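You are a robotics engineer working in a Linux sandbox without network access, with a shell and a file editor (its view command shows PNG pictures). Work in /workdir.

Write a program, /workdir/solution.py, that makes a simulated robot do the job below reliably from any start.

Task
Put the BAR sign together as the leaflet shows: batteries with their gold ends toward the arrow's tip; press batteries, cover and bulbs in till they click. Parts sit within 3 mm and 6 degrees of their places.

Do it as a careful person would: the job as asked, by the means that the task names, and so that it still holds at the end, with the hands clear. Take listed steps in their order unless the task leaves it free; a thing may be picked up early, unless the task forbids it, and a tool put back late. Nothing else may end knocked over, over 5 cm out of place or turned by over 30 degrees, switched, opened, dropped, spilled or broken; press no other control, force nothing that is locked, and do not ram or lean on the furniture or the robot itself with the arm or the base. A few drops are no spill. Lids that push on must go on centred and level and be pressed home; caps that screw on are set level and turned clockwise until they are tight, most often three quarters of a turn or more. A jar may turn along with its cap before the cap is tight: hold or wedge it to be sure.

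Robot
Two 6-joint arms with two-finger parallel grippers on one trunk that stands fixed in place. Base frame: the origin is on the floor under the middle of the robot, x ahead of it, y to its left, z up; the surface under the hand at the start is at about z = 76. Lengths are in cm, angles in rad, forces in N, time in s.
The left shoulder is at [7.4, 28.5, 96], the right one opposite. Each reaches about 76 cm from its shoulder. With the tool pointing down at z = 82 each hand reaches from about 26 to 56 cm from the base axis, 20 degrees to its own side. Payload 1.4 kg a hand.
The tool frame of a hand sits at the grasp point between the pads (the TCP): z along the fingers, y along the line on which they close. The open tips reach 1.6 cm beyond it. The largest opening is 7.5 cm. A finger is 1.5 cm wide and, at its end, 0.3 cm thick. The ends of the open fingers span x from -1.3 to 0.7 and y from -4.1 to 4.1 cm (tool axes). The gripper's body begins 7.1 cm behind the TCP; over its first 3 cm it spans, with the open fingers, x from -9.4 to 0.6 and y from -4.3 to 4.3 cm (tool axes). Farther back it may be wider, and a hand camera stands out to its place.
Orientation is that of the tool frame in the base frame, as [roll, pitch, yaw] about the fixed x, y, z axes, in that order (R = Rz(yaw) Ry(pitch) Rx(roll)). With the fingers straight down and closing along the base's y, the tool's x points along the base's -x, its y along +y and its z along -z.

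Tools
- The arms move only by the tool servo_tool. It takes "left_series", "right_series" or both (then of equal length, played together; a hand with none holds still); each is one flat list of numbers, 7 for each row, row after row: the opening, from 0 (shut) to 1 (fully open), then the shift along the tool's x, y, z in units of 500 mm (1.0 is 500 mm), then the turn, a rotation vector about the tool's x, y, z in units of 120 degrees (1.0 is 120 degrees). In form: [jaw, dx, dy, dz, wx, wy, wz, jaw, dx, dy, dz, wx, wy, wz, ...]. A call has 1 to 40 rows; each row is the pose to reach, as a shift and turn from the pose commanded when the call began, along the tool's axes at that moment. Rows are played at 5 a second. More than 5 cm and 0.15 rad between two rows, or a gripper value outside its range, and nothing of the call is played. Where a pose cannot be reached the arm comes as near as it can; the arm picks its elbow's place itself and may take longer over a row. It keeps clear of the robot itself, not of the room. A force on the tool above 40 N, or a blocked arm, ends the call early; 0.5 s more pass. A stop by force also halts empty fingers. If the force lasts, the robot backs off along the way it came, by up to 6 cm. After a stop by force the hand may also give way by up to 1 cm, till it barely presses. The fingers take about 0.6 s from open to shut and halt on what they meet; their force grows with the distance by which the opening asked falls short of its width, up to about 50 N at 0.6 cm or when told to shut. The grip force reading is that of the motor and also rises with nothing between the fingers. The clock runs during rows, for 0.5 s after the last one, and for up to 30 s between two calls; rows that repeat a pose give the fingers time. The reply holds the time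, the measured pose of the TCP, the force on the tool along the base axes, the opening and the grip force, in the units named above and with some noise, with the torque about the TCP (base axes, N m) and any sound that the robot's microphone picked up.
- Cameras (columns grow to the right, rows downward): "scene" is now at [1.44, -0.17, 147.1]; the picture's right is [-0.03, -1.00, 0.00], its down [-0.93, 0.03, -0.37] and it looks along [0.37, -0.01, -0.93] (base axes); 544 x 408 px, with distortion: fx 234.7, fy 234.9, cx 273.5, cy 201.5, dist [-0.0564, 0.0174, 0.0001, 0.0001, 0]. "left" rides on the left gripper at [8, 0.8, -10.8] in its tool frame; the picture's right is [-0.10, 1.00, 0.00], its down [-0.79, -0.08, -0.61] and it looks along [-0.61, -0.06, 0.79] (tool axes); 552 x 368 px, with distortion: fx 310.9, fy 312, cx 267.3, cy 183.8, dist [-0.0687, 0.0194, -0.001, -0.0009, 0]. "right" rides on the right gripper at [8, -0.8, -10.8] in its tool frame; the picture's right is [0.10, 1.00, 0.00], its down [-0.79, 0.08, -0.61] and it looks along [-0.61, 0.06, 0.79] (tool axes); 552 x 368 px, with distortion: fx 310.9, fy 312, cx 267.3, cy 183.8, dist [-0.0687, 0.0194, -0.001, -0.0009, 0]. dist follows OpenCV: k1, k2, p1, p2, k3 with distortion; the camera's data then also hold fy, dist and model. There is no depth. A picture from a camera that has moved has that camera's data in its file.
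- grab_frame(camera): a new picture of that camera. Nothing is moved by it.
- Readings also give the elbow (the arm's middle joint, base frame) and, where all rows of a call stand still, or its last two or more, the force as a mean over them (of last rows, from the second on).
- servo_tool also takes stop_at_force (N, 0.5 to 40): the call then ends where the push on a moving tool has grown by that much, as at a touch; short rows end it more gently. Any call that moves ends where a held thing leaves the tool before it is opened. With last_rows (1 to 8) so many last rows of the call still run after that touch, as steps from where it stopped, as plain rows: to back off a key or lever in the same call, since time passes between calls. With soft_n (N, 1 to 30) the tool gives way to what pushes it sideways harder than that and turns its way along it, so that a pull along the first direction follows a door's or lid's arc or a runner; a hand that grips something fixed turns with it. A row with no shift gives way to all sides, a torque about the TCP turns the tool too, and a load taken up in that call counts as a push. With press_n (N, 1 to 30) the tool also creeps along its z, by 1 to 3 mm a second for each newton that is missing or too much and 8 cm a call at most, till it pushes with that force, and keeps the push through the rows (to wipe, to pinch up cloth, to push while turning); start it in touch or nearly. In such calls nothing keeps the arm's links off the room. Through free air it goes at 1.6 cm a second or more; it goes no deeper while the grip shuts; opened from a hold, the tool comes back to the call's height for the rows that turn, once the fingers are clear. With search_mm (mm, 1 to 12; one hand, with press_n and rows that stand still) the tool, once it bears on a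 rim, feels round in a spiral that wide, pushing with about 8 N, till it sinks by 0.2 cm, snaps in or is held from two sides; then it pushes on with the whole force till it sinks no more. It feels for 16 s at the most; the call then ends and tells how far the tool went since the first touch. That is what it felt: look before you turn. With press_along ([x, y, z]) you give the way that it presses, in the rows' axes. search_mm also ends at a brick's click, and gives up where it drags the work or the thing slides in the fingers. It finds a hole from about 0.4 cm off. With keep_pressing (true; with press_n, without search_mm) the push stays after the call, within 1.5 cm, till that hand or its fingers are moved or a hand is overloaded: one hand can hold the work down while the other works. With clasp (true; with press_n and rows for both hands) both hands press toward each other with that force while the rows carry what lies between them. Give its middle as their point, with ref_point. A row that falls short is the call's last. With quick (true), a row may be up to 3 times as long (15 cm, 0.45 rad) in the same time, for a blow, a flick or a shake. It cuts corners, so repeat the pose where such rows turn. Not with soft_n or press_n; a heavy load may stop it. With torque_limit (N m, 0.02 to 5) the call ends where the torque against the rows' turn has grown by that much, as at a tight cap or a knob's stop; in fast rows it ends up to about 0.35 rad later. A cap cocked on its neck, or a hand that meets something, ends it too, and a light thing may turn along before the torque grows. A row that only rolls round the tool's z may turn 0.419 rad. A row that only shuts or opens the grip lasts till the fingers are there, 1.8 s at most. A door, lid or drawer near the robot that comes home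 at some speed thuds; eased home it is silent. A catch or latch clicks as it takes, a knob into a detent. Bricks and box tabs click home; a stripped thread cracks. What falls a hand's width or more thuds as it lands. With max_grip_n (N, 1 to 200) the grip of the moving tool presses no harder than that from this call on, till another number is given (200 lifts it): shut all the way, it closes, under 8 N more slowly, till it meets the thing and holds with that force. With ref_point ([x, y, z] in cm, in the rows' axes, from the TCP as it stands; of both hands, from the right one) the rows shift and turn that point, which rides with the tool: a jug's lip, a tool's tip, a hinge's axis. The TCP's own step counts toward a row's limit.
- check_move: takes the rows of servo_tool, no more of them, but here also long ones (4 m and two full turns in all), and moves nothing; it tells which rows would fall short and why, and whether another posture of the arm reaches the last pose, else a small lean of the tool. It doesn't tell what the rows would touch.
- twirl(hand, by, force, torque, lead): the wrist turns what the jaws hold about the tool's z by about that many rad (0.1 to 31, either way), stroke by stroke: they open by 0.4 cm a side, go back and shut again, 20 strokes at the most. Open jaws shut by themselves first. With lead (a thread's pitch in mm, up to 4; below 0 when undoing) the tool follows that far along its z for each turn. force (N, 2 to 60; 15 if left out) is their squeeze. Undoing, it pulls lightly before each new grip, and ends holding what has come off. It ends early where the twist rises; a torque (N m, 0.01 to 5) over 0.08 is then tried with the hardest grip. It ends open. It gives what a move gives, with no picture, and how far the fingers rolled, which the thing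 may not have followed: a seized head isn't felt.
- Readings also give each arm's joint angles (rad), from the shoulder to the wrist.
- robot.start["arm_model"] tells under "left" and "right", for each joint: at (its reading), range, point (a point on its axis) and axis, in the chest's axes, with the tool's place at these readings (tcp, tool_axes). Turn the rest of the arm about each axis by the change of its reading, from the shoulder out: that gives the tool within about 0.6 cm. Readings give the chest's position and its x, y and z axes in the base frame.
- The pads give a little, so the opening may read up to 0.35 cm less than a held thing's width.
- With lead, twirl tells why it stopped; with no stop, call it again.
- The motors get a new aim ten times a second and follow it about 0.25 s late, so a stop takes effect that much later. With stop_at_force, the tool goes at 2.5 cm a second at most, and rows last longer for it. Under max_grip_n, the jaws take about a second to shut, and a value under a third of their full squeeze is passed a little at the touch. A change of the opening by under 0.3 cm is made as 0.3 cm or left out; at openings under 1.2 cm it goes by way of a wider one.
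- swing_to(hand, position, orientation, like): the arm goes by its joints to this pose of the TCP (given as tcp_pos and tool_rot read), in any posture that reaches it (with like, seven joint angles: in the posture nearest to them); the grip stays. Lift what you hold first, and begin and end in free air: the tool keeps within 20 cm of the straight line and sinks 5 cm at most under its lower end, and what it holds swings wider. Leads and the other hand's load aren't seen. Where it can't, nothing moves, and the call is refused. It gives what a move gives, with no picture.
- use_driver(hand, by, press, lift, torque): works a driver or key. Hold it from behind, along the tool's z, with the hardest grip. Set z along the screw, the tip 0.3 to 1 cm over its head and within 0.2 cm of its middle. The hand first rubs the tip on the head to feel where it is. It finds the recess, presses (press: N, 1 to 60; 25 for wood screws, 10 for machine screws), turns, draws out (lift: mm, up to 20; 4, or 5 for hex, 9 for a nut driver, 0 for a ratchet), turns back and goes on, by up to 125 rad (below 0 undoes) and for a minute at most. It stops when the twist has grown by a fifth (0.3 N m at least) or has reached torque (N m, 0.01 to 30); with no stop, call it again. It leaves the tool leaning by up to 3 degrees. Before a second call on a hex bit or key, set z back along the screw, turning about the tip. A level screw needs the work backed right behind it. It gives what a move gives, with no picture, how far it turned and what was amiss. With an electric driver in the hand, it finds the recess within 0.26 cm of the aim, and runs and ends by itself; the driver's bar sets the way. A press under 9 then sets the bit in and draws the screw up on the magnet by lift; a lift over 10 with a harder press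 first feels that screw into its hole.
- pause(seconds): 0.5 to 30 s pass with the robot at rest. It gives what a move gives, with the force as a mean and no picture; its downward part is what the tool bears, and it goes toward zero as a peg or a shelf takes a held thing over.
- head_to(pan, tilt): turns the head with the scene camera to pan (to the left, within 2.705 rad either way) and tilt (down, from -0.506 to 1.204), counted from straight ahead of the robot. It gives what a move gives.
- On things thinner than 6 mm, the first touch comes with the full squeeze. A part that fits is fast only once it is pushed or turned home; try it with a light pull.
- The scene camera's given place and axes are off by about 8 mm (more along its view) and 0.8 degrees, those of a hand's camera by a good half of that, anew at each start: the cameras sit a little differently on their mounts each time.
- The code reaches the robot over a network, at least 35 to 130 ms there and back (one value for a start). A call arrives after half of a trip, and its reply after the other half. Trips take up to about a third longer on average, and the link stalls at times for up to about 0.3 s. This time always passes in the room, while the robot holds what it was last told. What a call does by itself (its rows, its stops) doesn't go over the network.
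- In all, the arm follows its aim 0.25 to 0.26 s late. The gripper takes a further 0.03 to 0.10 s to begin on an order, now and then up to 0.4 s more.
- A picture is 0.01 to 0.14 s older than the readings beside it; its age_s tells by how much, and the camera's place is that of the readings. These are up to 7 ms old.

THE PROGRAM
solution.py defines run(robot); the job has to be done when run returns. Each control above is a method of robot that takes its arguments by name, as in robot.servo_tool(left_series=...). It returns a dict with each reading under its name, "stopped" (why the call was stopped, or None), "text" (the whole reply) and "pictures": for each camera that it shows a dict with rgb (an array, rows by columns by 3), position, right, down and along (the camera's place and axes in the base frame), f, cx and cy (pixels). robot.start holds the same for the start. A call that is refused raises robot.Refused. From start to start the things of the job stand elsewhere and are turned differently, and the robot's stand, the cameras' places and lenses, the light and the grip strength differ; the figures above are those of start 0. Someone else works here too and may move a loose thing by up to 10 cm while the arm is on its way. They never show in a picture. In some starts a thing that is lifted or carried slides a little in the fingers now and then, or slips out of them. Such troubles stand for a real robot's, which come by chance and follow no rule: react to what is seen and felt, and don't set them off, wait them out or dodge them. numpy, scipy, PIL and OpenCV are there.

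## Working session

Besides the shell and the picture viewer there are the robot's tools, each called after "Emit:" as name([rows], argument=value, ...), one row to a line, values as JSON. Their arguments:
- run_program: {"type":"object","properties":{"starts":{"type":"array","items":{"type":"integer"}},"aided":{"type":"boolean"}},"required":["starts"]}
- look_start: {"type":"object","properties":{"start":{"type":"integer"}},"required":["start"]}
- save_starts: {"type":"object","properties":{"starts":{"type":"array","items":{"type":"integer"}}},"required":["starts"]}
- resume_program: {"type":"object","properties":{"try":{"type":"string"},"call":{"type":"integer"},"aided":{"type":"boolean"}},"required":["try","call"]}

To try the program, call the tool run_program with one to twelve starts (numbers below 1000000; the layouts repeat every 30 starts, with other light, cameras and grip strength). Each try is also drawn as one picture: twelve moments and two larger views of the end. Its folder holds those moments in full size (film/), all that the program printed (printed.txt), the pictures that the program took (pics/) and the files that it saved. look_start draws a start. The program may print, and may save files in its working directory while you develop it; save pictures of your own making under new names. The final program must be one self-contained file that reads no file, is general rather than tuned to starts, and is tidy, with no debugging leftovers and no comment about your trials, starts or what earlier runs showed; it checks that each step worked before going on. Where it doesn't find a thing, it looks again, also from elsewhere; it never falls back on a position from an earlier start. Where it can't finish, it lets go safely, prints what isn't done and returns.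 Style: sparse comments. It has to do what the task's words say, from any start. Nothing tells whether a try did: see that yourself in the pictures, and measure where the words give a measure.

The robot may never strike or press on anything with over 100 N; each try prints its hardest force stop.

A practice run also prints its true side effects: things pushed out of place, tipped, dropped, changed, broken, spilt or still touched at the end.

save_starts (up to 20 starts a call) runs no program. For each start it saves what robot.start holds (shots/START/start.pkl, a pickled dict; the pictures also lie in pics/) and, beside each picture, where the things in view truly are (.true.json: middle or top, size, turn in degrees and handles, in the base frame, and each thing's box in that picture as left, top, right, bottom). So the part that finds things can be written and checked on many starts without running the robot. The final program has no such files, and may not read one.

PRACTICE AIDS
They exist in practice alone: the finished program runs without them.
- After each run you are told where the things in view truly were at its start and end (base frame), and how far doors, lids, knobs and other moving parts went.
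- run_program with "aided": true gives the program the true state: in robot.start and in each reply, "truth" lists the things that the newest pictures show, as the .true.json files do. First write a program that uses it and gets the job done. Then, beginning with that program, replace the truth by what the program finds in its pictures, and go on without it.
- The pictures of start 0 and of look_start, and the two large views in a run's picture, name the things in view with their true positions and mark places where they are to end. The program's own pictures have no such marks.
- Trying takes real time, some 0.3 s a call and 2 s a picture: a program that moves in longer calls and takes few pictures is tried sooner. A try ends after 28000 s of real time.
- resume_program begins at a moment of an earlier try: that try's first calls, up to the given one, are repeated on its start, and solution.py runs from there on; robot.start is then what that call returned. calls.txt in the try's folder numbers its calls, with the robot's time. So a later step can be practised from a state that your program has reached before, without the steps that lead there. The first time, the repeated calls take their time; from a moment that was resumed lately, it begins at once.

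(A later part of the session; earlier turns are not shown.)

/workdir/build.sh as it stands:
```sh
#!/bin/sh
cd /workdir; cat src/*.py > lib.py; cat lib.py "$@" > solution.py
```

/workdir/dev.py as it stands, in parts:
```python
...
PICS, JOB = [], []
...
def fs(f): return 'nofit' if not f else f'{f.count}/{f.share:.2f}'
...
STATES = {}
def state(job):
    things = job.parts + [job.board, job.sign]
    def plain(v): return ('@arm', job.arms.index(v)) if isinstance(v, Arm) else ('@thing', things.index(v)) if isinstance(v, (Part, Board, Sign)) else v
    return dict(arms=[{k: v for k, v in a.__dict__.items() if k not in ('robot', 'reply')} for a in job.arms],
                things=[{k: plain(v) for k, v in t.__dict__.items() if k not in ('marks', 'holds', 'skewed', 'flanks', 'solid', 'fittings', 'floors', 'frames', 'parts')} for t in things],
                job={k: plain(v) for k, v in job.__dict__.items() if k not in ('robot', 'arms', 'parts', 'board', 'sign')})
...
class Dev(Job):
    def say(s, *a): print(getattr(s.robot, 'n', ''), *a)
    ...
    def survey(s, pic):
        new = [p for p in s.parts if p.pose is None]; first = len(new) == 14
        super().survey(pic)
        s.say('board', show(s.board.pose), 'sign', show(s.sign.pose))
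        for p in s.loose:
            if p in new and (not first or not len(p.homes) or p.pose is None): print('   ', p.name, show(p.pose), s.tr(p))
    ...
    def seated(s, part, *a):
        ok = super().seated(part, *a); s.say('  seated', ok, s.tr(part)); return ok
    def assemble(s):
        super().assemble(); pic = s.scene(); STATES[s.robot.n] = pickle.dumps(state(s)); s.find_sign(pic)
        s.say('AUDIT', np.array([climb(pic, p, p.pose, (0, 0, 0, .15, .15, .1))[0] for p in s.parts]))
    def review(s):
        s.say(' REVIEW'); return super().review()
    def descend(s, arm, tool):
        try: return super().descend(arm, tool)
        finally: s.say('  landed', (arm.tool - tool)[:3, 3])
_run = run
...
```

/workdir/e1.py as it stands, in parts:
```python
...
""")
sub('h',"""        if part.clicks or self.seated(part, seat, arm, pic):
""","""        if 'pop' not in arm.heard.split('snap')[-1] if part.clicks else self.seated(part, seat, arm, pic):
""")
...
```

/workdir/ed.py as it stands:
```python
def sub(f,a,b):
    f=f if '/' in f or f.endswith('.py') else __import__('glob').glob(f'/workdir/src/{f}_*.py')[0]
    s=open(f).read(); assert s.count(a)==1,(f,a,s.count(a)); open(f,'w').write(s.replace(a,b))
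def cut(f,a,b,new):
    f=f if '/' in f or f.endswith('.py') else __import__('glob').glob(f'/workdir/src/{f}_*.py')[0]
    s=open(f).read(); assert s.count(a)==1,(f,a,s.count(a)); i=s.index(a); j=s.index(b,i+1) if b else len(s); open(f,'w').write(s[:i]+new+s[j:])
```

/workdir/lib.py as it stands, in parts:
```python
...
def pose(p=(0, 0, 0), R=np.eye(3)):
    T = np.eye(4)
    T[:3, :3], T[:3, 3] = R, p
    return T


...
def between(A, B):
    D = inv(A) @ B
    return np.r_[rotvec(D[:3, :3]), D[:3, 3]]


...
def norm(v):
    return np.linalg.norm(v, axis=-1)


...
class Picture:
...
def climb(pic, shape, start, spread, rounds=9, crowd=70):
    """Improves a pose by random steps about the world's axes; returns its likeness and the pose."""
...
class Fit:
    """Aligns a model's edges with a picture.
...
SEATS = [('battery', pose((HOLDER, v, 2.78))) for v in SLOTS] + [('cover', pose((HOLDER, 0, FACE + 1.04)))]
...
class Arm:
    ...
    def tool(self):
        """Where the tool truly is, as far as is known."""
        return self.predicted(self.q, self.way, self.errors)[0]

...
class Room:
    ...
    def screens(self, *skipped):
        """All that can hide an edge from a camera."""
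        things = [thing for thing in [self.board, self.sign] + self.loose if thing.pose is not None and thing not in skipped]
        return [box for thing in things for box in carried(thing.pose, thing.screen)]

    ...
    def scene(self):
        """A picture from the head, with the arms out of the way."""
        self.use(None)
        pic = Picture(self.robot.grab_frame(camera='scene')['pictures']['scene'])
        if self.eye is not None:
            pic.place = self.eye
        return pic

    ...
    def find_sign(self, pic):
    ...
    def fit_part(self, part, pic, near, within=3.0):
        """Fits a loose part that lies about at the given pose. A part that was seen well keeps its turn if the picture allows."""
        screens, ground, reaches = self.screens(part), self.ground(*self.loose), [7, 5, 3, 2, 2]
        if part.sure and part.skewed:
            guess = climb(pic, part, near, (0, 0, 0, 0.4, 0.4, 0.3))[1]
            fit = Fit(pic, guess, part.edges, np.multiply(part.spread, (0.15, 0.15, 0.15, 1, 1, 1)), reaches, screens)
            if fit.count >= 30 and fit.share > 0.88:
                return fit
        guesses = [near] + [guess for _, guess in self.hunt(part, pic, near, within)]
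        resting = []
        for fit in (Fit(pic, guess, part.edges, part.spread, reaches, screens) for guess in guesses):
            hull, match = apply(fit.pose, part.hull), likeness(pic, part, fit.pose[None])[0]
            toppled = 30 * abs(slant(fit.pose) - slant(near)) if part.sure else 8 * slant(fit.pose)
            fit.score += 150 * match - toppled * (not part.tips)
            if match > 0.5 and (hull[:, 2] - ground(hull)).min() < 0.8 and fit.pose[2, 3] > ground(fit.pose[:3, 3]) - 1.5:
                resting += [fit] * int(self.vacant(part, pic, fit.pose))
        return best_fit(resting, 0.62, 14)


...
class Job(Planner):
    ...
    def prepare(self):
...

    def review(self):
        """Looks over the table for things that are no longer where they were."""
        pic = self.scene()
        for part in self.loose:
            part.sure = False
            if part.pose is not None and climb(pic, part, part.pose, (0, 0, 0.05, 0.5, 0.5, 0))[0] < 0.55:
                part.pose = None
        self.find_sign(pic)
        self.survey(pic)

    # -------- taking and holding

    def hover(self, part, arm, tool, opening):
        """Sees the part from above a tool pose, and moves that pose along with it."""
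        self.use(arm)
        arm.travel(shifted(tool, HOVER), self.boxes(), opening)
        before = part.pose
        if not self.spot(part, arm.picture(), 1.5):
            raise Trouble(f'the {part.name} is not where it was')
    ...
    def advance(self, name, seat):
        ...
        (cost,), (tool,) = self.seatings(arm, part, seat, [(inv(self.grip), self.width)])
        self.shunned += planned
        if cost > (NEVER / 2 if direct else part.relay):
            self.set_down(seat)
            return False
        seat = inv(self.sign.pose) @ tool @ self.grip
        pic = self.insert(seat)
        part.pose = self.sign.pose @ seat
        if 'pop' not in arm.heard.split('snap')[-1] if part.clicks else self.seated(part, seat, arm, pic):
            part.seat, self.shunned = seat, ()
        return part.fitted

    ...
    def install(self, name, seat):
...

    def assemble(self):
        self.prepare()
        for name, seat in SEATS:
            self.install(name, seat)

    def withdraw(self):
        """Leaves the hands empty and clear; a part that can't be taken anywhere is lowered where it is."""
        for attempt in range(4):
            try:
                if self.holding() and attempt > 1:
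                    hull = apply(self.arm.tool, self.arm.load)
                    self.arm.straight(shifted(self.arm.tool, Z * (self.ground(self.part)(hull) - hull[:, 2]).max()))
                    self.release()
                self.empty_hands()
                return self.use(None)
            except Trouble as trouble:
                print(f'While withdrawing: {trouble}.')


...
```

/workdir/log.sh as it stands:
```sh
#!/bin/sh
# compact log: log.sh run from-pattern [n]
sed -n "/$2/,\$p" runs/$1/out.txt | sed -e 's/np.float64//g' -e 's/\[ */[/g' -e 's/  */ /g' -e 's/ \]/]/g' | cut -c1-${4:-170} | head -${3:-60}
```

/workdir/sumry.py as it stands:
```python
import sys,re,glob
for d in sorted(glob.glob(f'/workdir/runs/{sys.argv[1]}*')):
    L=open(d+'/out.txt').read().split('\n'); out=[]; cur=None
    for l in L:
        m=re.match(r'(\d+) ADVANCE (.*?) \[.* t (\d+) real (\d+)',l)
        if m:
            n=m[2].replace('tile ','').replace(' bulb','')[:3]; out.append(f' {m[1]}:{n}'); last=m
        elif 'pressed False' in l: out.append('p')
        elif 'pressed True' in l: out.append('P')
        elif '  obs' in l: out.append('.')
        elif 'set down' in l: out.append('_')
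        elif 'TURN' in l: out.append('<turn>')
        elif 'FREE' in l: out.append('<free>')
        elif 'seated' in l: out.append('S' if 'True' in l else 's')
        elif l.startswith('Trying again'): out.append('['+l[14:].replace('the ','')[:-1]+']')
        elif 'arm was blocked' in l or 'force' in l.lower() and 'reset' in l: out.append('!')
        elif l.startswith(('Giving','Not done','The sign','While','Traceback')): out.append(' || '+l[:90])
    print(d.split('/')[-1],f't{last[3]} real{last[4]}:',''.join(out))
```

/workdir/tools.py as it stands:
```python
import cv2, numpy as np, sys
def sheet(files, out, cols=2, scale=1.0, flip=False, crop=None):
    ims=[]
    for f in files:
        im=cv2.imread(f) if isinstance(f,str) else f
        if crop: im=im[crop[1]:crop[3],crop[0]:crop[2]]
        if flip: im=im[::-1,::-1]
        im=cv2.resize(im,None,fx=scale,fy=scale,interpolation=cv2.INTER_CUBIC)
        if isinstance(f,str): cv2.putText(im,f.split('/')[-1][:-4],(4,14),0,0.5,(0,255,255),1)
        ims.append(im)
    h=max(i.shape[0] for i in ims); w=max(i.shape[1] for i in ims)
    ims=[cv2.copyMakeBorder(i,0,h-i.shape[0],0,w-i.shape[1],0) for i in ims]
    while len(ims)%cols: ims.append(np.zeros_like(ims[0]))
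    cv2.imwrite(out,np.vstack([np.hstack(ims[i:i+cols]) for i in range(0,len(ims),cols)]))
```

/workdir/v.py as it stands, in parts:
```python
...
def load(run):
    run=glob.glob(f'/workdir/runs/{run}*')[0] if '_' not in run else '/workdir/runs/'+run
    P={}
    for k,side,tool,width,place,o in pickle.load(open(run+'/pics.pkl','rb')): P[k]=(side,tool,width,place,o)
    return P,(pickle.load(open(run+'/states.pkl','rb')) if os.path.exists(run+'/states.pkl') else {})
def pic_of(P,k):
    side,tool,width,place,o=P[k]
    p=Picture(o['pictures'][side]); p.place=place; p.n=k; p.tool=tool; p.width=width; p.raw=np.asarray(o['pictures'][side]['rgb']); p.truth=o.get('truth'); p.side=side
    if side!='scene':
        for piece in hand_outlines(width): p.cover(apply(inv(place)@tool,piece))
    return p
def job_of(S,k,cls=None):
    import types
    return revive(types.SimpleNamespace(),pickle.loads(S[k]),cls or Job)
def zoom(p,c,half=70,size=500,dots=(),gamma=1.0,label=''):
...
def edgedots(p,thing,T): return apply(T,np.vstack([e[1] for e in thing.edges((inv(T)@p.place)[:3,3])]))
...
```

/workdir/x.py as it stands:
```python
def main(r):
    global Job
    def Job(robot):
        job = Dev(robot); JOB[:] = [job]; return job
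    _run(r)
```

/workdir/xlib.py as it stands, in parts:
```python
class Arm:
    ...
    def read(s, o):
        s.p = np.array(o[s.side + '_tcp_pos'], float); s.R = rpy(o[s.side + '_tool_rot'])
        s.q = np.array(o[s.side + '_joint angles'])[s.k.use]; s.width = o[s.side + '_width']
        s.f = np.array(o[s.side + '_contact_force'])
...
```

View /workdir/v/a.png

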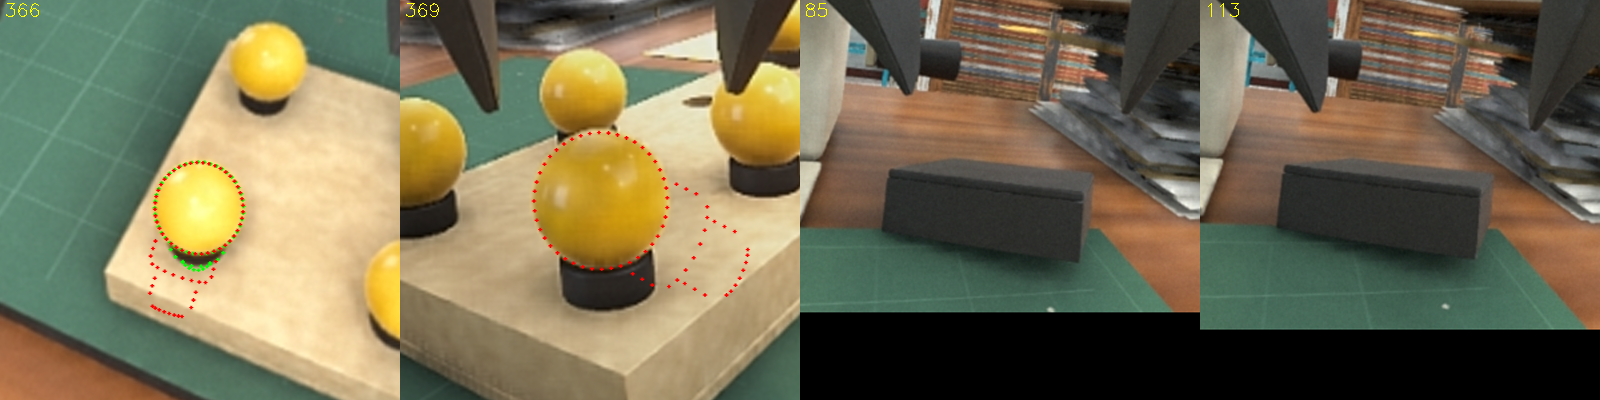

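```bash
cd /workdir && cat > e2.py <<'E'
from ed import *
sub('f',"""        if part.sure and part.skewed:
            guess = climb(pic, part, near, (0, 0, 0, 0.4, 0.4, 0.3))[1]
            fit = Fit(pic, guess, part.edges, np.multiply(part.spread, (0.15, 0.15, 0.15, 1, 1, 1)), reaches, screens)
            if fit.count >= 30 and fit.share > 0.88:
                return fit
        guesses = [near] + [guess""","""        centred = climb(pic, part, near, (0, 0, 0, 0.4, 0.4, 0.3))[1]
        if part.sure and part.skewed:
            fit = Fit(pic, centred, part.edges, np.multiply(part.spread, (0.15, 0.15, 0.15, 1, 1, 1)), reaches, screens)
            if fit.count >= 30 and fit.share > 0.88:
                return fit
        guesses = [near, centred] + [guess""")
cut('h',"    def review(self):","    # -------- taking and holding",'''    def review(self):
        """Looks over the table and the sign for things that are no longer where they were."""
        pic = self.scene()
        self.find_sign(pic)
        covered = any(part.fitted and part.name == 'cover' for part in self.parts)
        for part in self.parts:
            part.sure = False
            if part.pose is None or covered and part.name == 'battery':
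                continue
            if climb(pic, part, part.pose, (0, 0, 0.05, 0.5, 0.5, 0.1))[0] < 0.55:
                part.pose = part.seat = None
        self.survey(pic)

''')
sub('h',"""        if 'pop' not in arm.heard.split('snap')[-1] if part.clicks else self.seated(part, seat, arm, pic):
""","""        if part.clicks or self.seated(part, seat, arm, pic):
""")
cut('h',"    def assemble(self):","    def withdraw",'''    def unfilled(self, seats):
        return [(name, seat) for name, seat in seats if not any(part.fitted and norm((part.seat - seat)[:3, 3]) < 0.7 for part in self.parts)]

    def assemble(self):
        """Follows the leaflet, and looks the sign over before the cover hides the batteries and again at the end."""
        self.prepare()
        for seats in (SEATS[:2], SEATS):
            for _ in range(3):
                for name, seat in self.unfilled(seats):
                    self.install(name, seat)
                self.review()
                if not self.unfilled(seats):
                    break

''')
s=open('dev.py').read()
i=s.index("    def assemble(s):"); j=s.index("    def descend(s")
s=s[:i]+"""    def review(s):
        s.say(' REVIEW'); was = [p for p in s.parts if p.fitted]; super().review()
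        pic = Picture(PICS[-1][5]['pictures']['scene']); pic.place = s.eye; STATES[s.robot.n] = pickle.dumps(state(s))
        s.say('AUDIT', np.array([climb(pic, p, p.pose, (0, 0, .05, .5, .5, .1))[0] if p.fitted else -1 for p in was]))
"""+s[j:]
open('dev.py','w').write(s)
E
python3 e2.py && ./build.sh dev.py x.py && cat > t46.py <<'E'
from v import *
for run in ('027_start9','027_start10','028_start4','028_start13','027_start11','028_start1','026_start8'):
    P,S=load(run)
    for k in [k for k in P if P[k][0]=='scene' and k>40][:2]:
        job=job_of(S,max(j for j in S if j<=k)); p=pic_of(P,k); job.find_sign(p)
        print(run,k,np.array([climb(p,q,q.pose,(0,0,.05,.5,.5,.1))[0] for q in job.parts if q.fitted]),'empty',np.array([climb(p,next(q for q in job.parts if q.name==n),job.sign.pose@s,(0,0,.05,.5,.5,.1))[0] for n,s in job.unfilled(SEATS)]))
E
python3 t46.py
```

```text
027_start9 61 [0.93] empty [0.94 0.77 0.5  0.38 0.4  0.43 0.43 0.43 0.44 0.43 0.43 0.43 0.43]
027_start9 75 [0.92] empty [0.93 0.76 0.5  0.38 0.41 0.43 0.43 0.44 0.44 0.43 0.43 0.43 0.43]
027_start10 87 [0.84 0.81] empty [0.57 0.3  0.26 0.41 0.43 0.42 0.41 0.42 0.43 0.42 0.42 0.43]
027_start10 99 [0.85 0.82] empty [0.55 0.31 0.26 0.4  0.43 0.42 0.41 0.43 0.43 0.42 0.42 0.42]
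028_start4 90 [0.87 0.89] empty [0.58 0.52 0.35 0.4  0.43 0.43 0.43 0.44 0.43 0.43 0.43 0.43]
028_start4 105 [0.87 0.89] empty [0.58 0.53 0.35 0.4  0.43 0.43 0.43 0.44 0.43 0.43 0.43 0.43]
028_start13 99 [0.83 0.84] empty [0.61 0.44 0.38 0.41 0.43 0.42 0.43 0.43 0.43 0.43 0.42 0.43]
028_start13 498 [0.4  0.52 0.89 0.91 0.76 0.86 0.91 0.93 0.95 0.94 0.89 0.95 0.93 0.95] empty []
027_start11 247 [0.4  0.4  0.91 0.92 0.88 0.85] empty [0.43 0.42 0.43 0.43 0.43 0.42 0.42 0.43]
028_start1 495 [0.4  0.4  0.89 0.89 0.74 0.83 0.95 0.87 0.94 0.88 0.88 0.91 0.94] empty [0.43]
028_start1 520 [0.51 0.4  0.87 0.9  0.75 0.83 0.95 0.87 0.94 0.89 0.9  0.91 0.94 0.92] empty []
026_start8 255 [0.4  0.4  0.9  0.87 0.84] empty [0.39 0.43 0.42 0.43 0.43 0.43 0.43 0.42 0.43]
026_start8 333 [0.4  0.4  0.89 0.87 0.84 0.83 0.92] empty [0.42 0.43 0.43 0.43 0.43 0.43 0.43]
```

```bash
cd /workdir && cat > e3.py <<'E'
from ed import *
sub('h',"""            if climb(pic, part, part.pose, (0, 0, 0.05, 0.5, 0.5, 0.1))[0] < 0.55:""","""            if climb(pic, part, part.pose, np.array([0, 0, 0.05, 0.5, 0.5, 0.1]) * (0.3 if part.fitted else 1))[0] < 0.55:""")
sub('dev.py',"(0, 0, .05, .5, .5, .1)","(0, 0, .015, .15, .15, .03)")
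E
python3 e3.py && ./build.sh dev.py x.py && sed -i 's/(0,0,.05,.5,.5,.1)/(0,0,.015,.15,.15,.03)/g' t46.py && python3 t46.py | cut -c1-150
```

```text
027_start9 61 [0.93] empty [0.36 0.72 0.29 0.26 0.28 0.43 0.43 0.43 0.44 0.43 0.43 0.43 0.43]
027_start9 75 [0.91] empty [0.37 0.72 0.3  0.26 0.29 0.43 0.43 0.43 0.44 0.43 0.43 0.43 0.43]
027_start10 87 [0.84 0.79] empty [0.54 0.28 0.26 0.31 0.42 0.42 0.41 0.42 0.43 0.42 0.42 0.42]
027_start10 99 [0.85 0.8 ] empty [0.53 0.29 0.26 0.31 0.42 0.42 0.41 0.42 0.43 0.42 0.42 0.42]
028_start4 90 [0.86 0.89] empty [0.56 0.33 0.26 0.32 0.43 0.43 0.43 0.44 0.43 0.43 0.43 0.43]
028_start4 105 [0.86 0.89] empty [0.54 0.33 0.26 0.32 0.43 0.43 0.43 0.44 0.43 0.43 0.43 0.43]
028_start13 99 [0.81 0.83] empty [0.57 0.28 0.26 0.31 0.43 0.42 0.43 0.43 0.43 0.43 0.42 0.43]
028_start13 498 [0.4  0.4  0.86 0.9  0.76 0.86 0.91 0.93 0.95 0.94 0.89 0.95 0.93 0.94] empty []
027_start11 247 [0.4  0.4  0.88 0.92 0.88 0.85] empty [0.43 0.42 0.43 0.43 0.43 0.42 0.41 0.43]
028_start1 495 [0.4  0.4  0.85 0.89 0.74 0.83 0.95 0.87 0.95 0.87 0.88 0.91 0.93] empty [0.43]
028_start1 520 [0.46 0.4  0.83 0.89 0.74 0.83 0.95 0.87 0.94 0.88 0.9  0.91 0.93 0.91] empty []
026_start8 255 [0.4  0.4  0.84 0.87 0.84] empty [0.31 0.43 0.42 0.42 0.43 0.43 0.43 0.42 0.43]
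026_start8 333 [0.4  0.4  0.85 0.87 0.84 0.83 0.92] empty [0.42 0.42 0.43 0.43 0.43 0.43 0.43]
```

Emit:
run_program(starts=[14,15,16,17,18,19], aided=true)

```text
start 14: the program ran to its end; ended at 928 s after 522 calls; force stops 0; side effects: none; picture: runs/029_start14/film.png
truly, at the start (base frame, cm): cream letter tile middle [60.8, -34.2, 78.2], turned 110.0 degrees; yellow letter tile middle [60.5, -24.7, 78.2], turned 66.0 degrees; teal letter tile middle [55.8, -50.1, 77.9], turned -101.0 degrees; yellow globe bulb middle [48.9, -26.5, 79.9], turned -90.0 degrees; yellow globe bulb middle [54.7, -26.5, 79.9], turned -90.0 degrees; white globe bulb middle [48.9, -38.5, 79.9], turned -90.0 degrees; white globe bulb middle [54.7, -38.5, 79.9], turned -90.0 degrees; yellow globe bulb middle [54.7, -32.5, 79.9], turned -90.0 degrees; yellow globe bulb middle [54.7, -44.5, 79.9], turned -90.0 degrees; white globe bulb middle [48.9, -44.5, 79.9], turned -90.0 degrees; yellow globe bulb middle [48.9, -32.5, 79.9], turned -90.0 degrees; battery middle [42.7, 8.6, 76.7], turned -146.0 degrees; battery middle [43.0, 15.4, 76.7], turned 47.0 degrees; battery cover middle [71.3, -42.0, 78.2], turned -90.0 degrees; blunt pencil middle [47.5, -70.1, 76.4], turned -91.0 degrees; blunt pencil middle [49.7, -70.1, 76.4], turned -90.0 degrees
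truly, at the end (base frame, cm): cream letter tile middle [60.9, 15.9, 80.0], turned -90.0 degrees; yellow letter tile middle [60.9, 10.5, 80.0], turned -90.0 degrees; teal letter tile middle [60.9, 5.1, 80.0], turned -90.0 degrees; yellow globe bulb middle [66.0, 18.6, 81.2], turned 150.0 degrees; yellow globe bulb middle [54.9, 0.5, 81.2], turned -60.0 degrees; white globe bulb middle [65.9, 10.1, 81.2], turned -1.0 degrees; white globe bulb middle [55.9, 10.1, 81.2], turned -16.0 degrees; yellow globe bulb middle [56.0, 18.6, 81.2], turned -16.0 degrees; yellow globe bulb middle [66.9, 0.5, 81.2], turned 16.0 degrees; white globe bulb middle [60.9, -0.1, 81.2], turned -15.0 degrees; yellow globe bulb middle [60.9, -4.9, 81.2], turned -46.0 degrees; battery cover middle [61.0, 23.4, 80.1], turned -90.0 degrees; teal t-shirt middle [34.1, 63.9, 79.1], its own corners (two of the hem, then the upper outer ends) [[30.9, 62.8, 76.9], [33.5, 62.1, 76.1], [39.9, 55.3, 76.1], [31.4, 73.9, 76.2]], the middle of its top edge [38.5, 65.6, 76.2], 21% lying open; blunt pencil middle [47.5, -70.1, 76.4], turned -91.0 degrees; folded booklet middle [56.0, 53.0, 76.1], turned 5.0 degrees; blunt pencil middle [49.7, -70.1, 76.4], turned -90.0 degrees
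truly, parts that move: coin tube rack slides from 0 (shut) to 40 (open) mm: -0 at the start, -0 to -0 on the way, -0 at the end; coin sorter crank turns from 0 (shut) to 360 (open) degrees: -0 at the start, -0 to -0 on the way, -0 at the end

start 15: the program ran to its end; ended at 973 s after 523 calls; force stops 0; side effects: none; picture: runs/029_start15/film.png
truly, at the start (base frame, cm): cream letter tile middle [61.5, -14.0, 78.2], turned 154.0 degrees; yellow letter tile middle [71.2, -19.6, 78.2], turned 128.0 degrees; teal letter tile middle [62.6, -34.0, 78.2], turned -78.0 degrees; yellow globe bulb middle [48.9, -16.5, 79.9], turned -90.0 degrees; yellow globe bulb middle [54.7, -16.5, 79.9], turned -90.0 degrees; white globe bulb middle [48.9, -28.5, 79.9], turned -90.0 degrees; white globe bulb middle [54.7, -28.5, 79.9], turned -90.0 degrees; yellow globe bulb middle [54.7, -22.5, 79.9], turned -90.0 degrees; yellow globe bulb middle [54.7, -34.5, 79.9], turned -90.0 degrees; white globe bulb middle [48.9, -34.5, 79.9], turned -90.0 degrees; yellow globe bulb middle [48.9, -22.5, 79.9], turned -90.0 degrees; battery middle [46.1, 16.0, 77.9], turned -172.0 degrees; battery middle [40.4, 25.4, 76.7], turned 94.0 degrees; battery cover middle [71.8, -34.0, 78.2], turned -122.0 degrees; blunt pencil middle [47.5, -60.1, 76.4], turned -91.0 degrees; blunt pencil middle [49.7, -60.1, 76.4], turned -90.0 degrees
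truly, at the end (base frame, cm): cream letter tile middle [60.9, 25.8, 80.0], turned -90.0 degrees; yellow letter tile middle [60.8, 20.4, 80.0], turned -90.0 degrees; teal letter tile middle [60.8, 15.0, 80.0], turned -90.0 degrees; yellow globe bulb middle [66.8, 10.4, 81.2], turned -60.0 degrees; yellow globe bulb middle [60.7, 5.0, 81.2], turned -30.0 degrees; white globe bulb middle [65.8, 20.0, 81.2], turned -179.0 degrees; white globe bulb middle [55.8, 20.1, 81.2], turned -1.0 degrees; yellow globe bulb middle [54.8, 10.5, 81.2], turned -59.0 degrees; yellow globe bulb middle [55.9, 28.6, 81.2], turned -31.0 degrees; white globe bulb middle [60.7, 9.8, 81.2], turned -28.0 degrees; yellow globe bulb middle [65.9, 28.5, 81.2], turned -29.0 degrees; battery cover middle [60.9, 33.3, 80.1], turned -90.0 degrees; teal t-shirt middle [34.1, 73.9, 79.1], its own corners (two of the hem, then the upper outer ends) [[30.9, 72.8, 76.9], [33.5, 72.1, 76.1], [39.9, 65.3, 76.1], [31.4, 83.9, 76.2]], the middle of its top edge [38.5, 75.6, 76.2], 21% lying open; blunt pencil middle [47.5, -60.1, 76.4], turned -91.0 degrees; blunt pencil middle [49.7, -60.1, 76.4], turned -90.0 degrees; top right desk drawer middle [35.5, -52.0, 59.5], slid to 0.0 (shut 0.0, open 29.7)
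truly, parts that move: coin tube rack slides from 0 (shut) to 40 (open) mm: -0 at the start, -0 to -0 on the way, -0 at the end; coin sorter crank turns from 0 (shut) to 360 (open) degrees: -0 at the start, -0 to -0 on the way, -0 at the end; top right desk drawer slides from 0 (shut) to 297 (open) mm: 0 at the start, 0 to 0 on the way, 0 at the end

start 16: the program ran to its end; ended at 216 s after 137 calls; force stops 1, the hardest at 42 N; side effects: none; picture: runs/029_start16/film.png
truly, at the start (base frame, cm): cream letter tile middle [63.0, -22.8, 78.2], turned -90.0 degrees; yellow letter tile middle [64.6, -13.8, 78.2], turned -126.0 degrees; teal letter tile middle [62.4, -31.4, 78.2], turned -124.0 degrees; yellow globe bulb middle [48.9, -16.5, 79.9], turned -90.0 degrees; yellow globe bulb middle [54.7, -16.5, 79.9], turned -90.0 degrees; white globe bulb middle [48.9, -28.5, 79.9], turned -90.0 degrees; white globe bulb middle [54.7, -28.5, 79.9], turned -90.0 degrees; yellow globe bulb middle [54.7, -22.5, 79.9], turned -90.0 degrees; yellow globe bulb middle [54.7, -34.5, 79.9], turned -90.0 degrees; white globe bulb middle [48.9, -34.5, 79.9], turned -90.0 degrees; yellow globe bulb middle [48.9, -22.5, 79.9], turned -90.0 degrees; battery middle [38.9, 24.3, 76.7], turned 162.0 degrees; battery middle [41.3, 30.3, 76.7], turned -100.0 degrees; battery cover middle [74.2, -36.8, 78.1], turned -178.0 degrees; blunt pencil middle [47.5, -60.1, 76.4], turned -91.0 degrees; blunt pencil middle [49.7, -60.1, 76.4], turned -90.0 degrees
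truly, at the end (base frame, cm): cream letter tile middle [63.0, -22.8, 78.2], turned -90.0 degrees; yellow letter tile middle [64.6, -13.8, 78.2], turned -126.0 degrees; teal letter tile middle [62.4, -31.4, 78.2], turned -124.0 degrees; yellow globe bulb middle [48.9, -16.5, 79.9], turned -90.0 degrees; yellow globe bulb middle [54.7, -16.5, 79.9], turned -90.0 degrees; white globe bulb middle [48.9, -28.5, 79.9], turned -90.0 degrees; white globe bulb middle [54.7, -28.5, 79.9], turned -90.0 degrees; yellow globe bulb middle [54.7, -22.5, 79.9], turned -90.0 degrees; yellow globe bulb middle [54.7, -34.5, 79.9], turned -90.0 degrees; white globe bulb middle [48.9, -34.5, 79.9], turned -90.0 degrees; yellow globe bulb middle [48.9, -22.5, 79.9], turned -90.0 degrees; battery middle [59.1, 33.3, 80.6], turned -91.0 degrees; battery middle [41.3, 30.3, 76.7], turned -100.0 degrees; battery cover middle [74.2, -36.8, 78.1], turned -178.0 degrees; teal t-shirt middle [34.1, 73.9, 79.1], its own corners (two of the hem, then the upper outer ends) [[30.9, 72.8, 76.9], [33.5, 72.2, 76.1], [39.9, 65.3, 76.1], [31.4, 83.9, 76.2]], the middle of its top edge [38.4, 75.6, 76.2], 21% lying open; blunt pencil middle [47.5, -60.1, 76.4], turned -91.0 degrees
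truly, parts that move: coin tube rack slides from 0 (shut) to 40 (open) mm: -0 at the start, -0 to -0 on the way, -0 at the end

start 17: the program ran to its end; ended at 912 s after 480 calls; force stops 0; side effects: none; picture: runs/029_start17/film.png
truly, at the start (base frame, cm): cream letter tile middle [56.7, -32.0, 78.2], turned -90.0 degrees; yellow letter tile middle [65.0, -26.1, 78.2], turned -18.0 degrees; teal letter tile middle [57.4, -20.2, 78.2], turned 44.0 degrees; yellow globe bulb middle [43.9, -21.5, 79.9], turned -90.0 degrees; yellow globe bulb middle [49.7, -21.5, 79.9], turned -90.0 degrees; white globe bulb middle [43.9, -33.5, 79.9], turned -90.0 degrees; white globe bulb middle [49.7, -33.5, 79.9], turned -90.0 degrees; yellow globe bulb middle [49.7, -27.5, 79.9], turned -90.0 degrees; yellow globe bulb middle [49.7, -39.5, 79.9], turned -90.0 degrees; white globe bulb middle [43.9, -39.5, 79.9], turned -90.0 degrees; yellow globe bulb middle [43.9, -27.5, 79.9], turned -90.0 degrees; battery middle [37.2, 17.0, 76.7], turned -13.0 degrees; battery middle [34.4, 19.9, 76.7], turned -29.0 degrees; battery cover middle [63.3, -43.4, 78.2], turned -98.0 degrees; blunt pencil middle [42.5, -65.1, 76.4], turned -91.0 degrees; blunt pencil middle [44.7, -65.1, 76.4], turned -90.0 degrees
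truly, at the end (base frame, cm): cream letter tile middle [55.9, 21.0, 80.0], turned -90.0 degrees; yellow letter tile middle [55.9, 15.6, 80.0], turned -90.0 degrees; teal letter tile middle [55.9, 10.2, 80.0], turned -90.0 degrees; yellow globe bulb middle [62.0, 5.6, 81.2], turned -44.0 degrees; yellow globe bulb middle [56.0, 0.2, 81.2], turned -104.0 degrees; white globe bulb middle [61.0, 15.2, 81.2], turned 152.0 degrees; white globe bulb middle [51.0, 15.1, 81.2], turned -14.0 degrees; yellow globe bulb middle [50.0, 5.5, 81.2], turned -43.0 degrees; yellow globe bulb middle [50.9, 23.6, 81.2], turned 0.0 degrees; white globe bulb middle [56.0, 5.0, 81.2], turned 1.0 degrees; yellow globe bulb middle [60.9, 23.7, 81.2], turned -164.0 degrees; battery cover middle [55.9, 28.5, 80.1], turned 90.0 degrees; teal t-shirt middle [29.1, 68.9, 79.1], its own corners (two of the hem, then the upper outer ends) [[25.9, 67.8, 76.9], [28.5, 67.1, 76.1], [34.9, 60.3, 76.1], [26.4, 78.9, 76.2]], the middle of its top edge [33.5, 70.6, 76.2], 21% lying open; blunt pencil middle [42.5, -65.1, 76.4], turned -91.0 degrees; blunt pencil middle [44.7, -65.1, 76.4], turned -90.0 degrees; folded booklet middle [51.0, 58.0, 76.1], turned 5.0 degrees
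truly, parts that move: coin tube rack slides from 0 (shut) to 40 (open) mm: -0 at the start, -0 to -0 on the way, -0 at the end; coin sorter crank turns from 0 (shut) to 360 (open) degrees: -0 at the start, -0 to -0 on the way, -0 at the end

start 18: the program ran to its end; ended at 516 s after 291 calls; force stops 0; side effects: none; picture: runs/029_start18/film.png
truly, at the start (base frame, cm): cream letter tile middle [62.1, -37.7, 78.2], turned -129.0 degrees; yellow letter tile middle [69.6, -18.8, 78.2], turned -175.0 degrees; teal letter tile middle [60.7, -19.5, 78.2], turned 144.0 degrees; yellow globe bulb middle [48.9, -16.5, 79.9], turned -90.0 degrees; yellow globe bulb middle [54.7, -16.5, 79.9], turned -90.0 degrees; white globe bulb middle [48.9, -28.5, 79.9], turned -90.0 degrees; white globe bulb middle [54.7, -28.5, 79.9], turned -90.0 degrees; yellow globe bulb middle [54.7, -22.5, 79.9], turned -90.0 degrees; yellow globe bulb middle [54.7, -34.5, 79.9], turned -90.0 degrees; white globe bulb middle [48.9, -34.5, 79.9], turned -90.0 degrees; yellow globe bulb middle [48.9, -22.5, 79.9], turned -90.0 degrees; battery middle [41.7, 18.7, 76.7], turned -138.0 degrees; battery middle [37.4, 36.7, 76.7], turned 61.0 degrees; battery cover middle [76.2, -33.4, 78.1], turned -59.0 degrees; blunt pencil middle [47.5, -60.1, 76.4], turned -91.0 degrees; blunt pencil middle [49.7, -60.1, 76.4], turned -90.0 degrees
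truly, at the end (base frame, cm): cream letter tile middle [39.7, -38.6, 77.0], turned -45.0 degrees; yellow letter tile middle [39.7, -26.9, 77.0], turned -113.0 degrees; teal letter tile middle [39.8, -18.6, 77.0], turned 68.0 degrees; yellow globe bulb middle [48.9, -16.5, 79.9], turned -90.0 degrees; yellow globe bulb middle [54.7, -16.5, 79.9], turned -90.0 degrees; white globe bulb middle [48.9, -28.5, 79.9], turned -90.0 degrees; white globe bulb middle [55.8, -42.7, 78.0], turned 74.0 degrees; yellow globe bulb middle [54.7, -22.5, 79.9], turned -90.0 degrees; yellow globe bulb middle [50.7, -42.7, 78.0], turned -89.0 degrees; white globe bulb middle [48.9, -34.5, 79.9], turned -90.0 degrees; yellow globe bulb middle [48.9, -22.5, 79.9], turned -90.0 degrees; battery middle [59.5, 33.4, 79.9], turned -90.0 degrees; battery middle [62.5, 33.4, 80.0], turned -90.0 degrees; battery cover middle [78.7, -32.1, 77.0], turned -92.0 degrees; teal t-shirt middle [34.1, 73.9, 79.1], its own corners (two of the hem, then the upper outer ends) [[30.9, 72.8, 76.9], [33.5, 72.1, 76.1], [39.9, 65.3, 76.1], [31.4, 83.9, 76.2]], the middle of its top edge [38.5, 75.6, 76.2], 21% lying open; blunt pencil middle [47.5, -60.1, 76.4], turned -91.0 degrees
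truly, parts that move: coin tube rack slides from 0 (shut) to 40 (open) mm: -0 at the start, -0 to -0 on the way, -0 at the end; coin sorter crank turns from 0 (shut) to 360 (open) degrees: -0 at the start, -0 to -0 on the way, -0 at the end; top right desk drawer slides from 0 (shut) to 297 (open) mm: 0 at the start, 0 to 0 on the way, 0 at the end

start 19: the program ran to its end; ended at 940 s after 509 calls; force stops 0; side effects: none; picture: runs/029_start19/film.png
truly, at the start (base frame, cm): cream letter tile middle [61.6, -22.5, 78.2], turned 66.0 degrees; yellow letter tile middle [71.0, -17.3, 78.2], turned -19.0 degrees; teal letter tile middle [61.7, -35.0, 78.2], turned -90.0 degrees; yellow globe bulb middle [48.9, -16.5, 79.9], turned -90.0 degrees; yellow globe bulb middle [54.7, -16.5, 79.9], turned -90.0 degrees; white globe bulb middle [48.9, -28.5, 79.9], turned -90.0 degrees; white globe bulb middle [54.7, -28.5, 79.9], turned -90.0 degrees; yellow globe bulb middle [54.7, -22.5, 79.9], turned -90.0 degrees; yellow globe bulb middle [54.7, -34.5, 79.9], turned -90.0 degrees; white globe bulb middle [48.9, -34.5, 79.9], turned -90.0 degrees; yellow globe bulb middle [48.9, -22.5, 79.9], turned -90.0 degrees; battery middle [42.3, 15.7, 76.7], turned -44.0 degrees; battery middle [41.9, 27.8, 76.7], turned -45.0 degrees; battery cover middle [74.5, -32.9, 78.2], turned 95.0 degrees; blunt pencil middle [47.5, -60.1, 76.4], turned -91.0 degrees; blunt pencil middle [49.7, -60.1, 76.4], turned -90.0 degrees
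truly, at the end (base frame, cm): cream letter tile middle [60.9, 25.9, 80.0], turned -90.0 degrees; yellow letter tile middle [60.9, 20.5, 80.0], turned -90.0 degrees; teal letter tile middle [60.9, 15.1, 80.0], turned -90.0 degrees; yellow globe bulb middle [67.0, 10.5, 81.2], turned -60.0 degrees; yellow globe bulb middle [61.0, 5.1, 81.2], turned -60.0 degrees; white globe bulb middle [66.0, 20.1, 81.2], turned 168.0 degrees; white globe bulb middle [56.0, 20.1, 81.2], turned -44.0 degrees; yellow globe bulb middle [55.0, 10.5, 81.2], turned -60.0 degrees; yellow globe bulb middle [56.0, 28.6, 81.2], turned -14.0 degrees; white globe bulb middle [61.0, 9.9, 81.2], turned 0.0 degrees; yellow globe bulb middle [66.0, 28.6, 81.2], turned 152.0 degrees; battery cover middle [61.0, 33.4, 80.1], turned 91.0 degrees; teal t-shirt middle [34.1, 73.9, 79.1], its own corners (two of the hem, then the upper outer ends) [[30.9, 72.8, 76.9], [33.5, 72.1, 76.1], [39.9, 65.3, 76.1], [31.4, 83.9, 76.2]], the middle of its top edge [38.5, 75.6, 76.2], 21% lying open; blunt pencil middle [47.5, -60.1, 76.4], turned -91.0 degrees; blunt pencil middle [49.7, -60.1, 76.4], turned -90.0 degrees; top right desk drawer middle [35.5, -52.0, 59.5], slid to 0.0 (shut 0.0, open 29.7)
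truly, parts that move: coin tube rack slides from 0 (shut) to 40 (open) mm: -0 at the start, -0 to -0 on the way, -0 at the end; coin sorter crank turns from 0 (shut) to 360 (open) degrees: -0 at the start, -0 to -0 on the way, -0 at the end; top right desk drawer slides from 0 (shut) to 297 (open) mm: 0 at the start, 0 to 0 on the way, 0 at the end
```

```bash
cd /workdir && python3 sumry.py 029 | cut -c1-560; ./log.sh 029_start16 'ADV' 70 200 | grep -v "board"
```

```text
029_start14 t881 real1378:  31:bat....P 58:bat[battery is not where it was] 62:bat....P 88:cov<free>_ 110:cov_ 124:cov....P 147:B_ 164:B...S 183:A_ 198:A...S 217:R.......s 246:R...S 267:whi_ 284:whi...P 305:whi...P 328:whi_ 344:whi....P 367:yel...P 388:yel_ 405:yel.....P 432:yel...P 455:yel...P 477:yel_ 493:yel.....P || The sign is assembled.
029_start15 t932 real1386:  31:bat....P 58:bat...P 80:cov_ 101:cov...P 122:B_ 139:B...S 158:A_ 173:A...S 192:R_ 207:R...S 226:whi_ 244:whi...P 265:whi_ 282:whi...P 303:whi_ 320:whi...P 341:yel...P 365:yel_ 382:yel....P 405:yel_ 424:yel...P 445:yel_ 462:yel...P 483:yel_ 500:yel...P || The sign is assembled.
029_start16 t59 real70:  30:bat...........!p..p....!p..!p..p.[a pose is out of reach]_[there is no place for battery]_[there is no place for battery]_[there is no place for battery]_[there is no place for battery]_[there is no place for battery]_[there is no place for battery]_[there is no place for battery]_[there is no place for battery]_[there is no place for battery]_[there is no place for battery]_[there is no place for battery]_[there is no place for battery]_[there is no place for battery]_[there is no place for battery]_[there is no place for bat
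029_start17 t870 real1305:  30:bat...P 54:bat...P 76:cov_ 96:cov....P 119:B_ 136:B...S 155:A[tile A is not where it was] 160:A_ 178:A...S 197:R_ 212:R...S 231:whi_ 249:whi.....P 274:whi...P 297:whi_ 313:whi...P 334:yel...P 358:yel_ 375:yel...P 396:yel...P 419:yel...P 441:yel_ 457:yel...P || The sign is assembled.
029_start18 t493 real675:  30:bat...P 53:bat...P 77:cov<free>_ 97:cov 99:cov<free><turn> 105:cov 109:cov<free><turn> 116:cov 124:cov<free><turn> 130:cov<free><turn> 139:cov<free><turn>_ 155:cov<free><turn>_ 172:cov<free><turn>_ 188:cov<free><turn>_ 205:cov<free><turn>_ 219:cov<free><turn>_ 233:cov<free><turn>_ 247:cov<free><turn>_ 261:cov<free><turn>_ 275:cov<free><turn>_ || Giving up: the cover is not in its place. || Not done: cover, tile B, tile A, tile R, white bulb, white bulb, white bulb, yellow bulb, 
029_start19 t897 real1354:  31:bat...P 56:bat...P 77:cov_ 99:cov...P 119:B_ 134:B...S 153:A_ 169:A...S 188:R_ 203:R...S 222:whi_ 240:whi...P 261:whi_ 279:whi...P 300:whi_ 317:whi.........P 356:yel...P 380:yel_ 398:yel.....P 425:yel...P 448:yel...P 470:yel_ 486:yel...P || The sign is assembled.
30 ADVANCE battery [-13.27 1.49] t 59 real 70
33 spot battery 57/0.84 [38.94 26.07 76.68] y163 t2 T[38.9, 24.3, 76.7] y162 t0
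35 spot battery 59/0.87 [38.9 26.05 76.64] y163 t0 T[38.9, 24.3, 76.7] y162 t0
37 spot battery 63/0.93 [41.23 32.08 76.6] y-99 t6 T[41.3, 30.3, 76.7] y-100 t67
37 plan battery 10.7 left tilt 10 span 1.4 direct True
39 spot battery 62/0.91 [38.93 26.02 76.7] y163 t0 T[38.9, 24.3, 76.7] y162 t0
40 landed [-0.16 -0.05 -0.02]
43 held 24/0.92 d[-0.07 0.01 -0.09] [-0.1 -1.1 -0.8] w1.27 at [-0.05 0.01 1.31]
45 obs [-0.15 0.04 3.45] [-0.8 -0.1 -0.8] sign 124/0.96 held 24/0.92 d[0.01 -0.04 0.02] [0. 0.9 0.5] w1.27 T[62.2, 33.3, 83.5] y-91 t17
47 obs [-0.23 0.1 1.63] [-0. 0.3 -0.1] sign 128/0.96 held 25/0.96 d[-0. -0. 0.01] [0. -0. 0.1] w1.27 T[62.2, 33.4, 81.7] y-91 t17
50 obs [0.33 1.6 -0.86] [5.4 0.4 10.6] sign 120/0.89 held 17/0.81 d[-1.2 0.08 1.5] [-1.8 -8.2 -8.] w1.27 T[62.4, 33.4, 80.4] y-90 t17
53 obs [-0.05 0.23 2.16] [0.9 0.2 1.1] sign 139/0.98 held 21/0.64 d[-0.04 0.01 0.06] [-0. -1.1 -0.9] w1.27 T[61.6, 32.2, 83.6] y-101 t18
55 obs [-0.12 -0.04 1.64] [0.2 -0. -0.5] sign 143/0.99 held 19/0.56 d[0.02 -0.02 -0.01] [-0. 0.1 0.6] w1.27 T[61.5, 32.0, 83.1] y-102 t19
58 obs [-1. -0.06 -0.46] [-1.7 2.3 -0.7] sign 142/0.93 held 14/0.70 d[0.03 0.02 -0.03] [0. 1.6 0.4] w1.27 T[60.8, 32.0, 81.0] y-101 t18
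61 obs [-0.45 -0.09 2.27] [1.9 0.6 -2.1] sign 142/0.97 held 21/0.60 d[0.01 0.09 -0.05] [0. -1. 2.4] w1.27 T[61.4, 31.9, 83.7] y-101 t18
63 obs [-0.8 -1.16 3.04] [-10.4 1.1 -3.] sign 141/0.98 held 24/0.71 d[1.13 0.01 -1.32] [0.4 10.8 -0.4] w1.27 T[61.6, 32.1, 83.3] y-99 t19
65 obs [-0.2 -0.26 2.17] [-0. 0.4 -0.2] sign 125/0.93 held 23/0.72 d[0.01 -0.02 -0.02] [0. -0. 0.1] w1.27 T[62.2, 32.9, 82.4] y-95 t17
67 obs [-0.22 -0.23 1.72] [0. 0.2 -0.] sign 121/0.89 held 23/0.70 d[0. 0. -0.] [-0. -0.1 -0.1] w1.27 T[62.2, 33.0, 81.9] y-95 t18
70 obs [-0.37 0.17 0.43] [-0.5 0.3 0.2] sign 116/0.85 held 17/0.74 d[-0.03 0.01 0.02] [0. 0.5 -0.1] w1.27 T[62.1, 33.3, 80.6] y-95 t17
 75 servo l 6 [62.03 32.94 80.88] F [-3.3 0.3 4.1] w 1.27 stopped in row 6 (left hand): the arm was blocked [reset] 
75 pressed False
79 obs [0.26 -0.05 1.93] [-2. 0.4 -1.7] sign 119/0.89 held 22/0.76 d[-0.08 -0.01 -0.08] [0. 2.1 -0.1] w1.27 T[62.1, 33.0, 82.2] y-97 t16
82 obs [-0.44 0.28 0.37] [-1.4 0.2 -0.4] sign 118/0.85 held 14/0.64 d[-0.04 -0. 0.02] [0.9 1.7 0.1] w1.27 T[61.4, 33.3, 80.6] y-95 t15
87 pressed False
90 obs [0.75 -0.24 2.01] [-5.5 0.7 -4.1] sign 119/0.89 held 20/0.74 d[0.13 0.01 -0.33] [0.1 6.2 0.7] w1.27 T[61.8, 33.0, 82.1] y-96 t14
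92 obs [-0.14 0.09 2.06] [0.3 0.3 -0.4] sign 114/0.84 held 21/0.84 d[-0.01 -0.05 0.01] [0.1 -0.2 0.4] w1.27 T[60.9, 33.3, 82.1] y-92 t14
94 obs [-0.15 -0.07 1.89] [-0.2 0.5 0.1] sign 119/0.86 held 20/0.80 d[-0.01 0. 0.01] [-0. -0. -0.1] w1.27 T[60.9, 33.2, 81.9] y-92 t13
97 obs [-0.09 0.22 0.37] [0.2 0.1 -0.] sign 116/0.84 held nofit d[0. 0. 0.] [0. 0. 0.] w1.27 T[61.0, 33.4, 80.4] y-92 t14
 102 servo l 6 [60.78 32.97 80.8] F [-5. 0.5 2.8] w 1.27 stopped in row 6 (left hand): the arm was blocked (hand on something outside) [reset] 
102 pressed False
106 obs [0.19 -0.01 1.7] [-0.4 0.3 -1.1] sign 115/0.86 held 18/0.72 d[-0. -0. 0.] [0. 0.4 0.2] w1.27 T[60.8, 33.2, 81.8] y-92 t14
109 obs [-0.07 -0.11 -0.11] [-30.3 2.8 -4.] sign 116/0.85 held 17/0.65 d[0.51 0.1 0.31] [-4. 30.8 -3.9] w1.27 T[60.4, 33.4, 80.4] y-91 t14
 114 servo l 6 [60.28 32.99 80.78] F [-5.2 -0.3 2.2] w 1.27 stopped in row 6 (left hand): the force on the tool passed its limit at 42 N (the readings are from after the stop) [reset] 
114 pressed False
118 obs [0.22 0.01 1.64] [-0.4 0.4 -0.9] sign 56/0.72 held nofit d[0. 0. 0.] [0. 0. 0.] w1.27 T[60.3, 33.2, 82.2] y-86 t35
121 obs [-0.08 -0.04 0.38] [-0.7 0. 0.1] sign nofit held nofit d[0. 0. 0.] [0. 0. 0.] w1.27 T[60.0, 33.2, 81.0] y-84 t35
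126 pressed False
129 obs [-0.5 -1.21 1.59] [-4. 3.3 -11.] sign 62/0.74 held 26/0.93 d[0.67 0.15 -1.09] [6. 7.1 6.7] w1.27 T[59.7, 33.2, 82.2] y-90 t24
Trying again: a pose is out of reach.
130 set down 
Trying again: there is no place for the battery.
130 set down 
Trying again: there is no place for the battery.
130 set down 
Trying again: there is no place for the battery.
130 set down 
Trying again: there is no place for the battery.
130 set down 
Trying again: there is no place for the battery.
130 set down 
Trying again: there is no place for the battery.
130 set down 
Trying again: there is no place for the battery.
130 set down 
Trying again: there is no place for the battery.
130 set down 
Trying again: there is no place for the battery.
130 set down 
Trying again: there is no place for the battery.
130 set down 
Trying again: there is no place for the battery.
130 set down 
Trying again: there is no place for the battery.
130 set down 
Trying again: there is no place for the battery.
130 set down 
Trying again: there is no place for the battery.
130 set down 
Trying again: there is no place for the battery.
130 set down 
```

```bash
cd /workdir && cat > t47.py <<'E'
from v import *
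P,S=load('029_start16')
ims=[]
ks=sorted(k for k in P)
for k in (47,50,53,63):
    p=pic_of(P,k); job=job_of(S,k); nxt=job_of(S,ks[ks.index(k)+1]); part=job.part
    g0=job_of(S,47).grip
    ims.append(zoom(p,(p.tool@g0)[:3,3],75,400,[(edgedots(p,part,p.tool@g0),(0,255,0)),(edgedots(p,part,p.tool@nxt.grip),(0,0,255))],.8))
    f=Fit(p,p.tool@job.anchor,part.edges,part.play*.5,[4,3,2,2],job.screens(part),p.tool@pose(job.anchor[:3,3])); print(k,fs(f),f.score,between(p.tool@job.anchor,f.pose))
ims2=[zoom(pic_of(P,k),(P[k][1]@g0)[:3,3],75,400,gamma=.8) for k in (47,50,53,63)]
cv2.imwrite('v/a.png',np.vstack([np.hstack(ims),np.hstack(ims2)]))
E
python3 t47.py
```

```text
47 25/0.96 23.420158065261504 [-0.   -0.01 -0.01  0.01  0.04 -0.03]
50 12/0.71 6.62116456807495 [ 0.   -0.02  0.01 -0.    0.01 -0.04]
53 21/0.64 8.853424646638292 [ 0.    0.01  0.01 -0.    0.   -0.02]
63 18/0.55 2.877127945308022 [ 0.    0.    0.01 -0.   -0.02 -0.  ]
```

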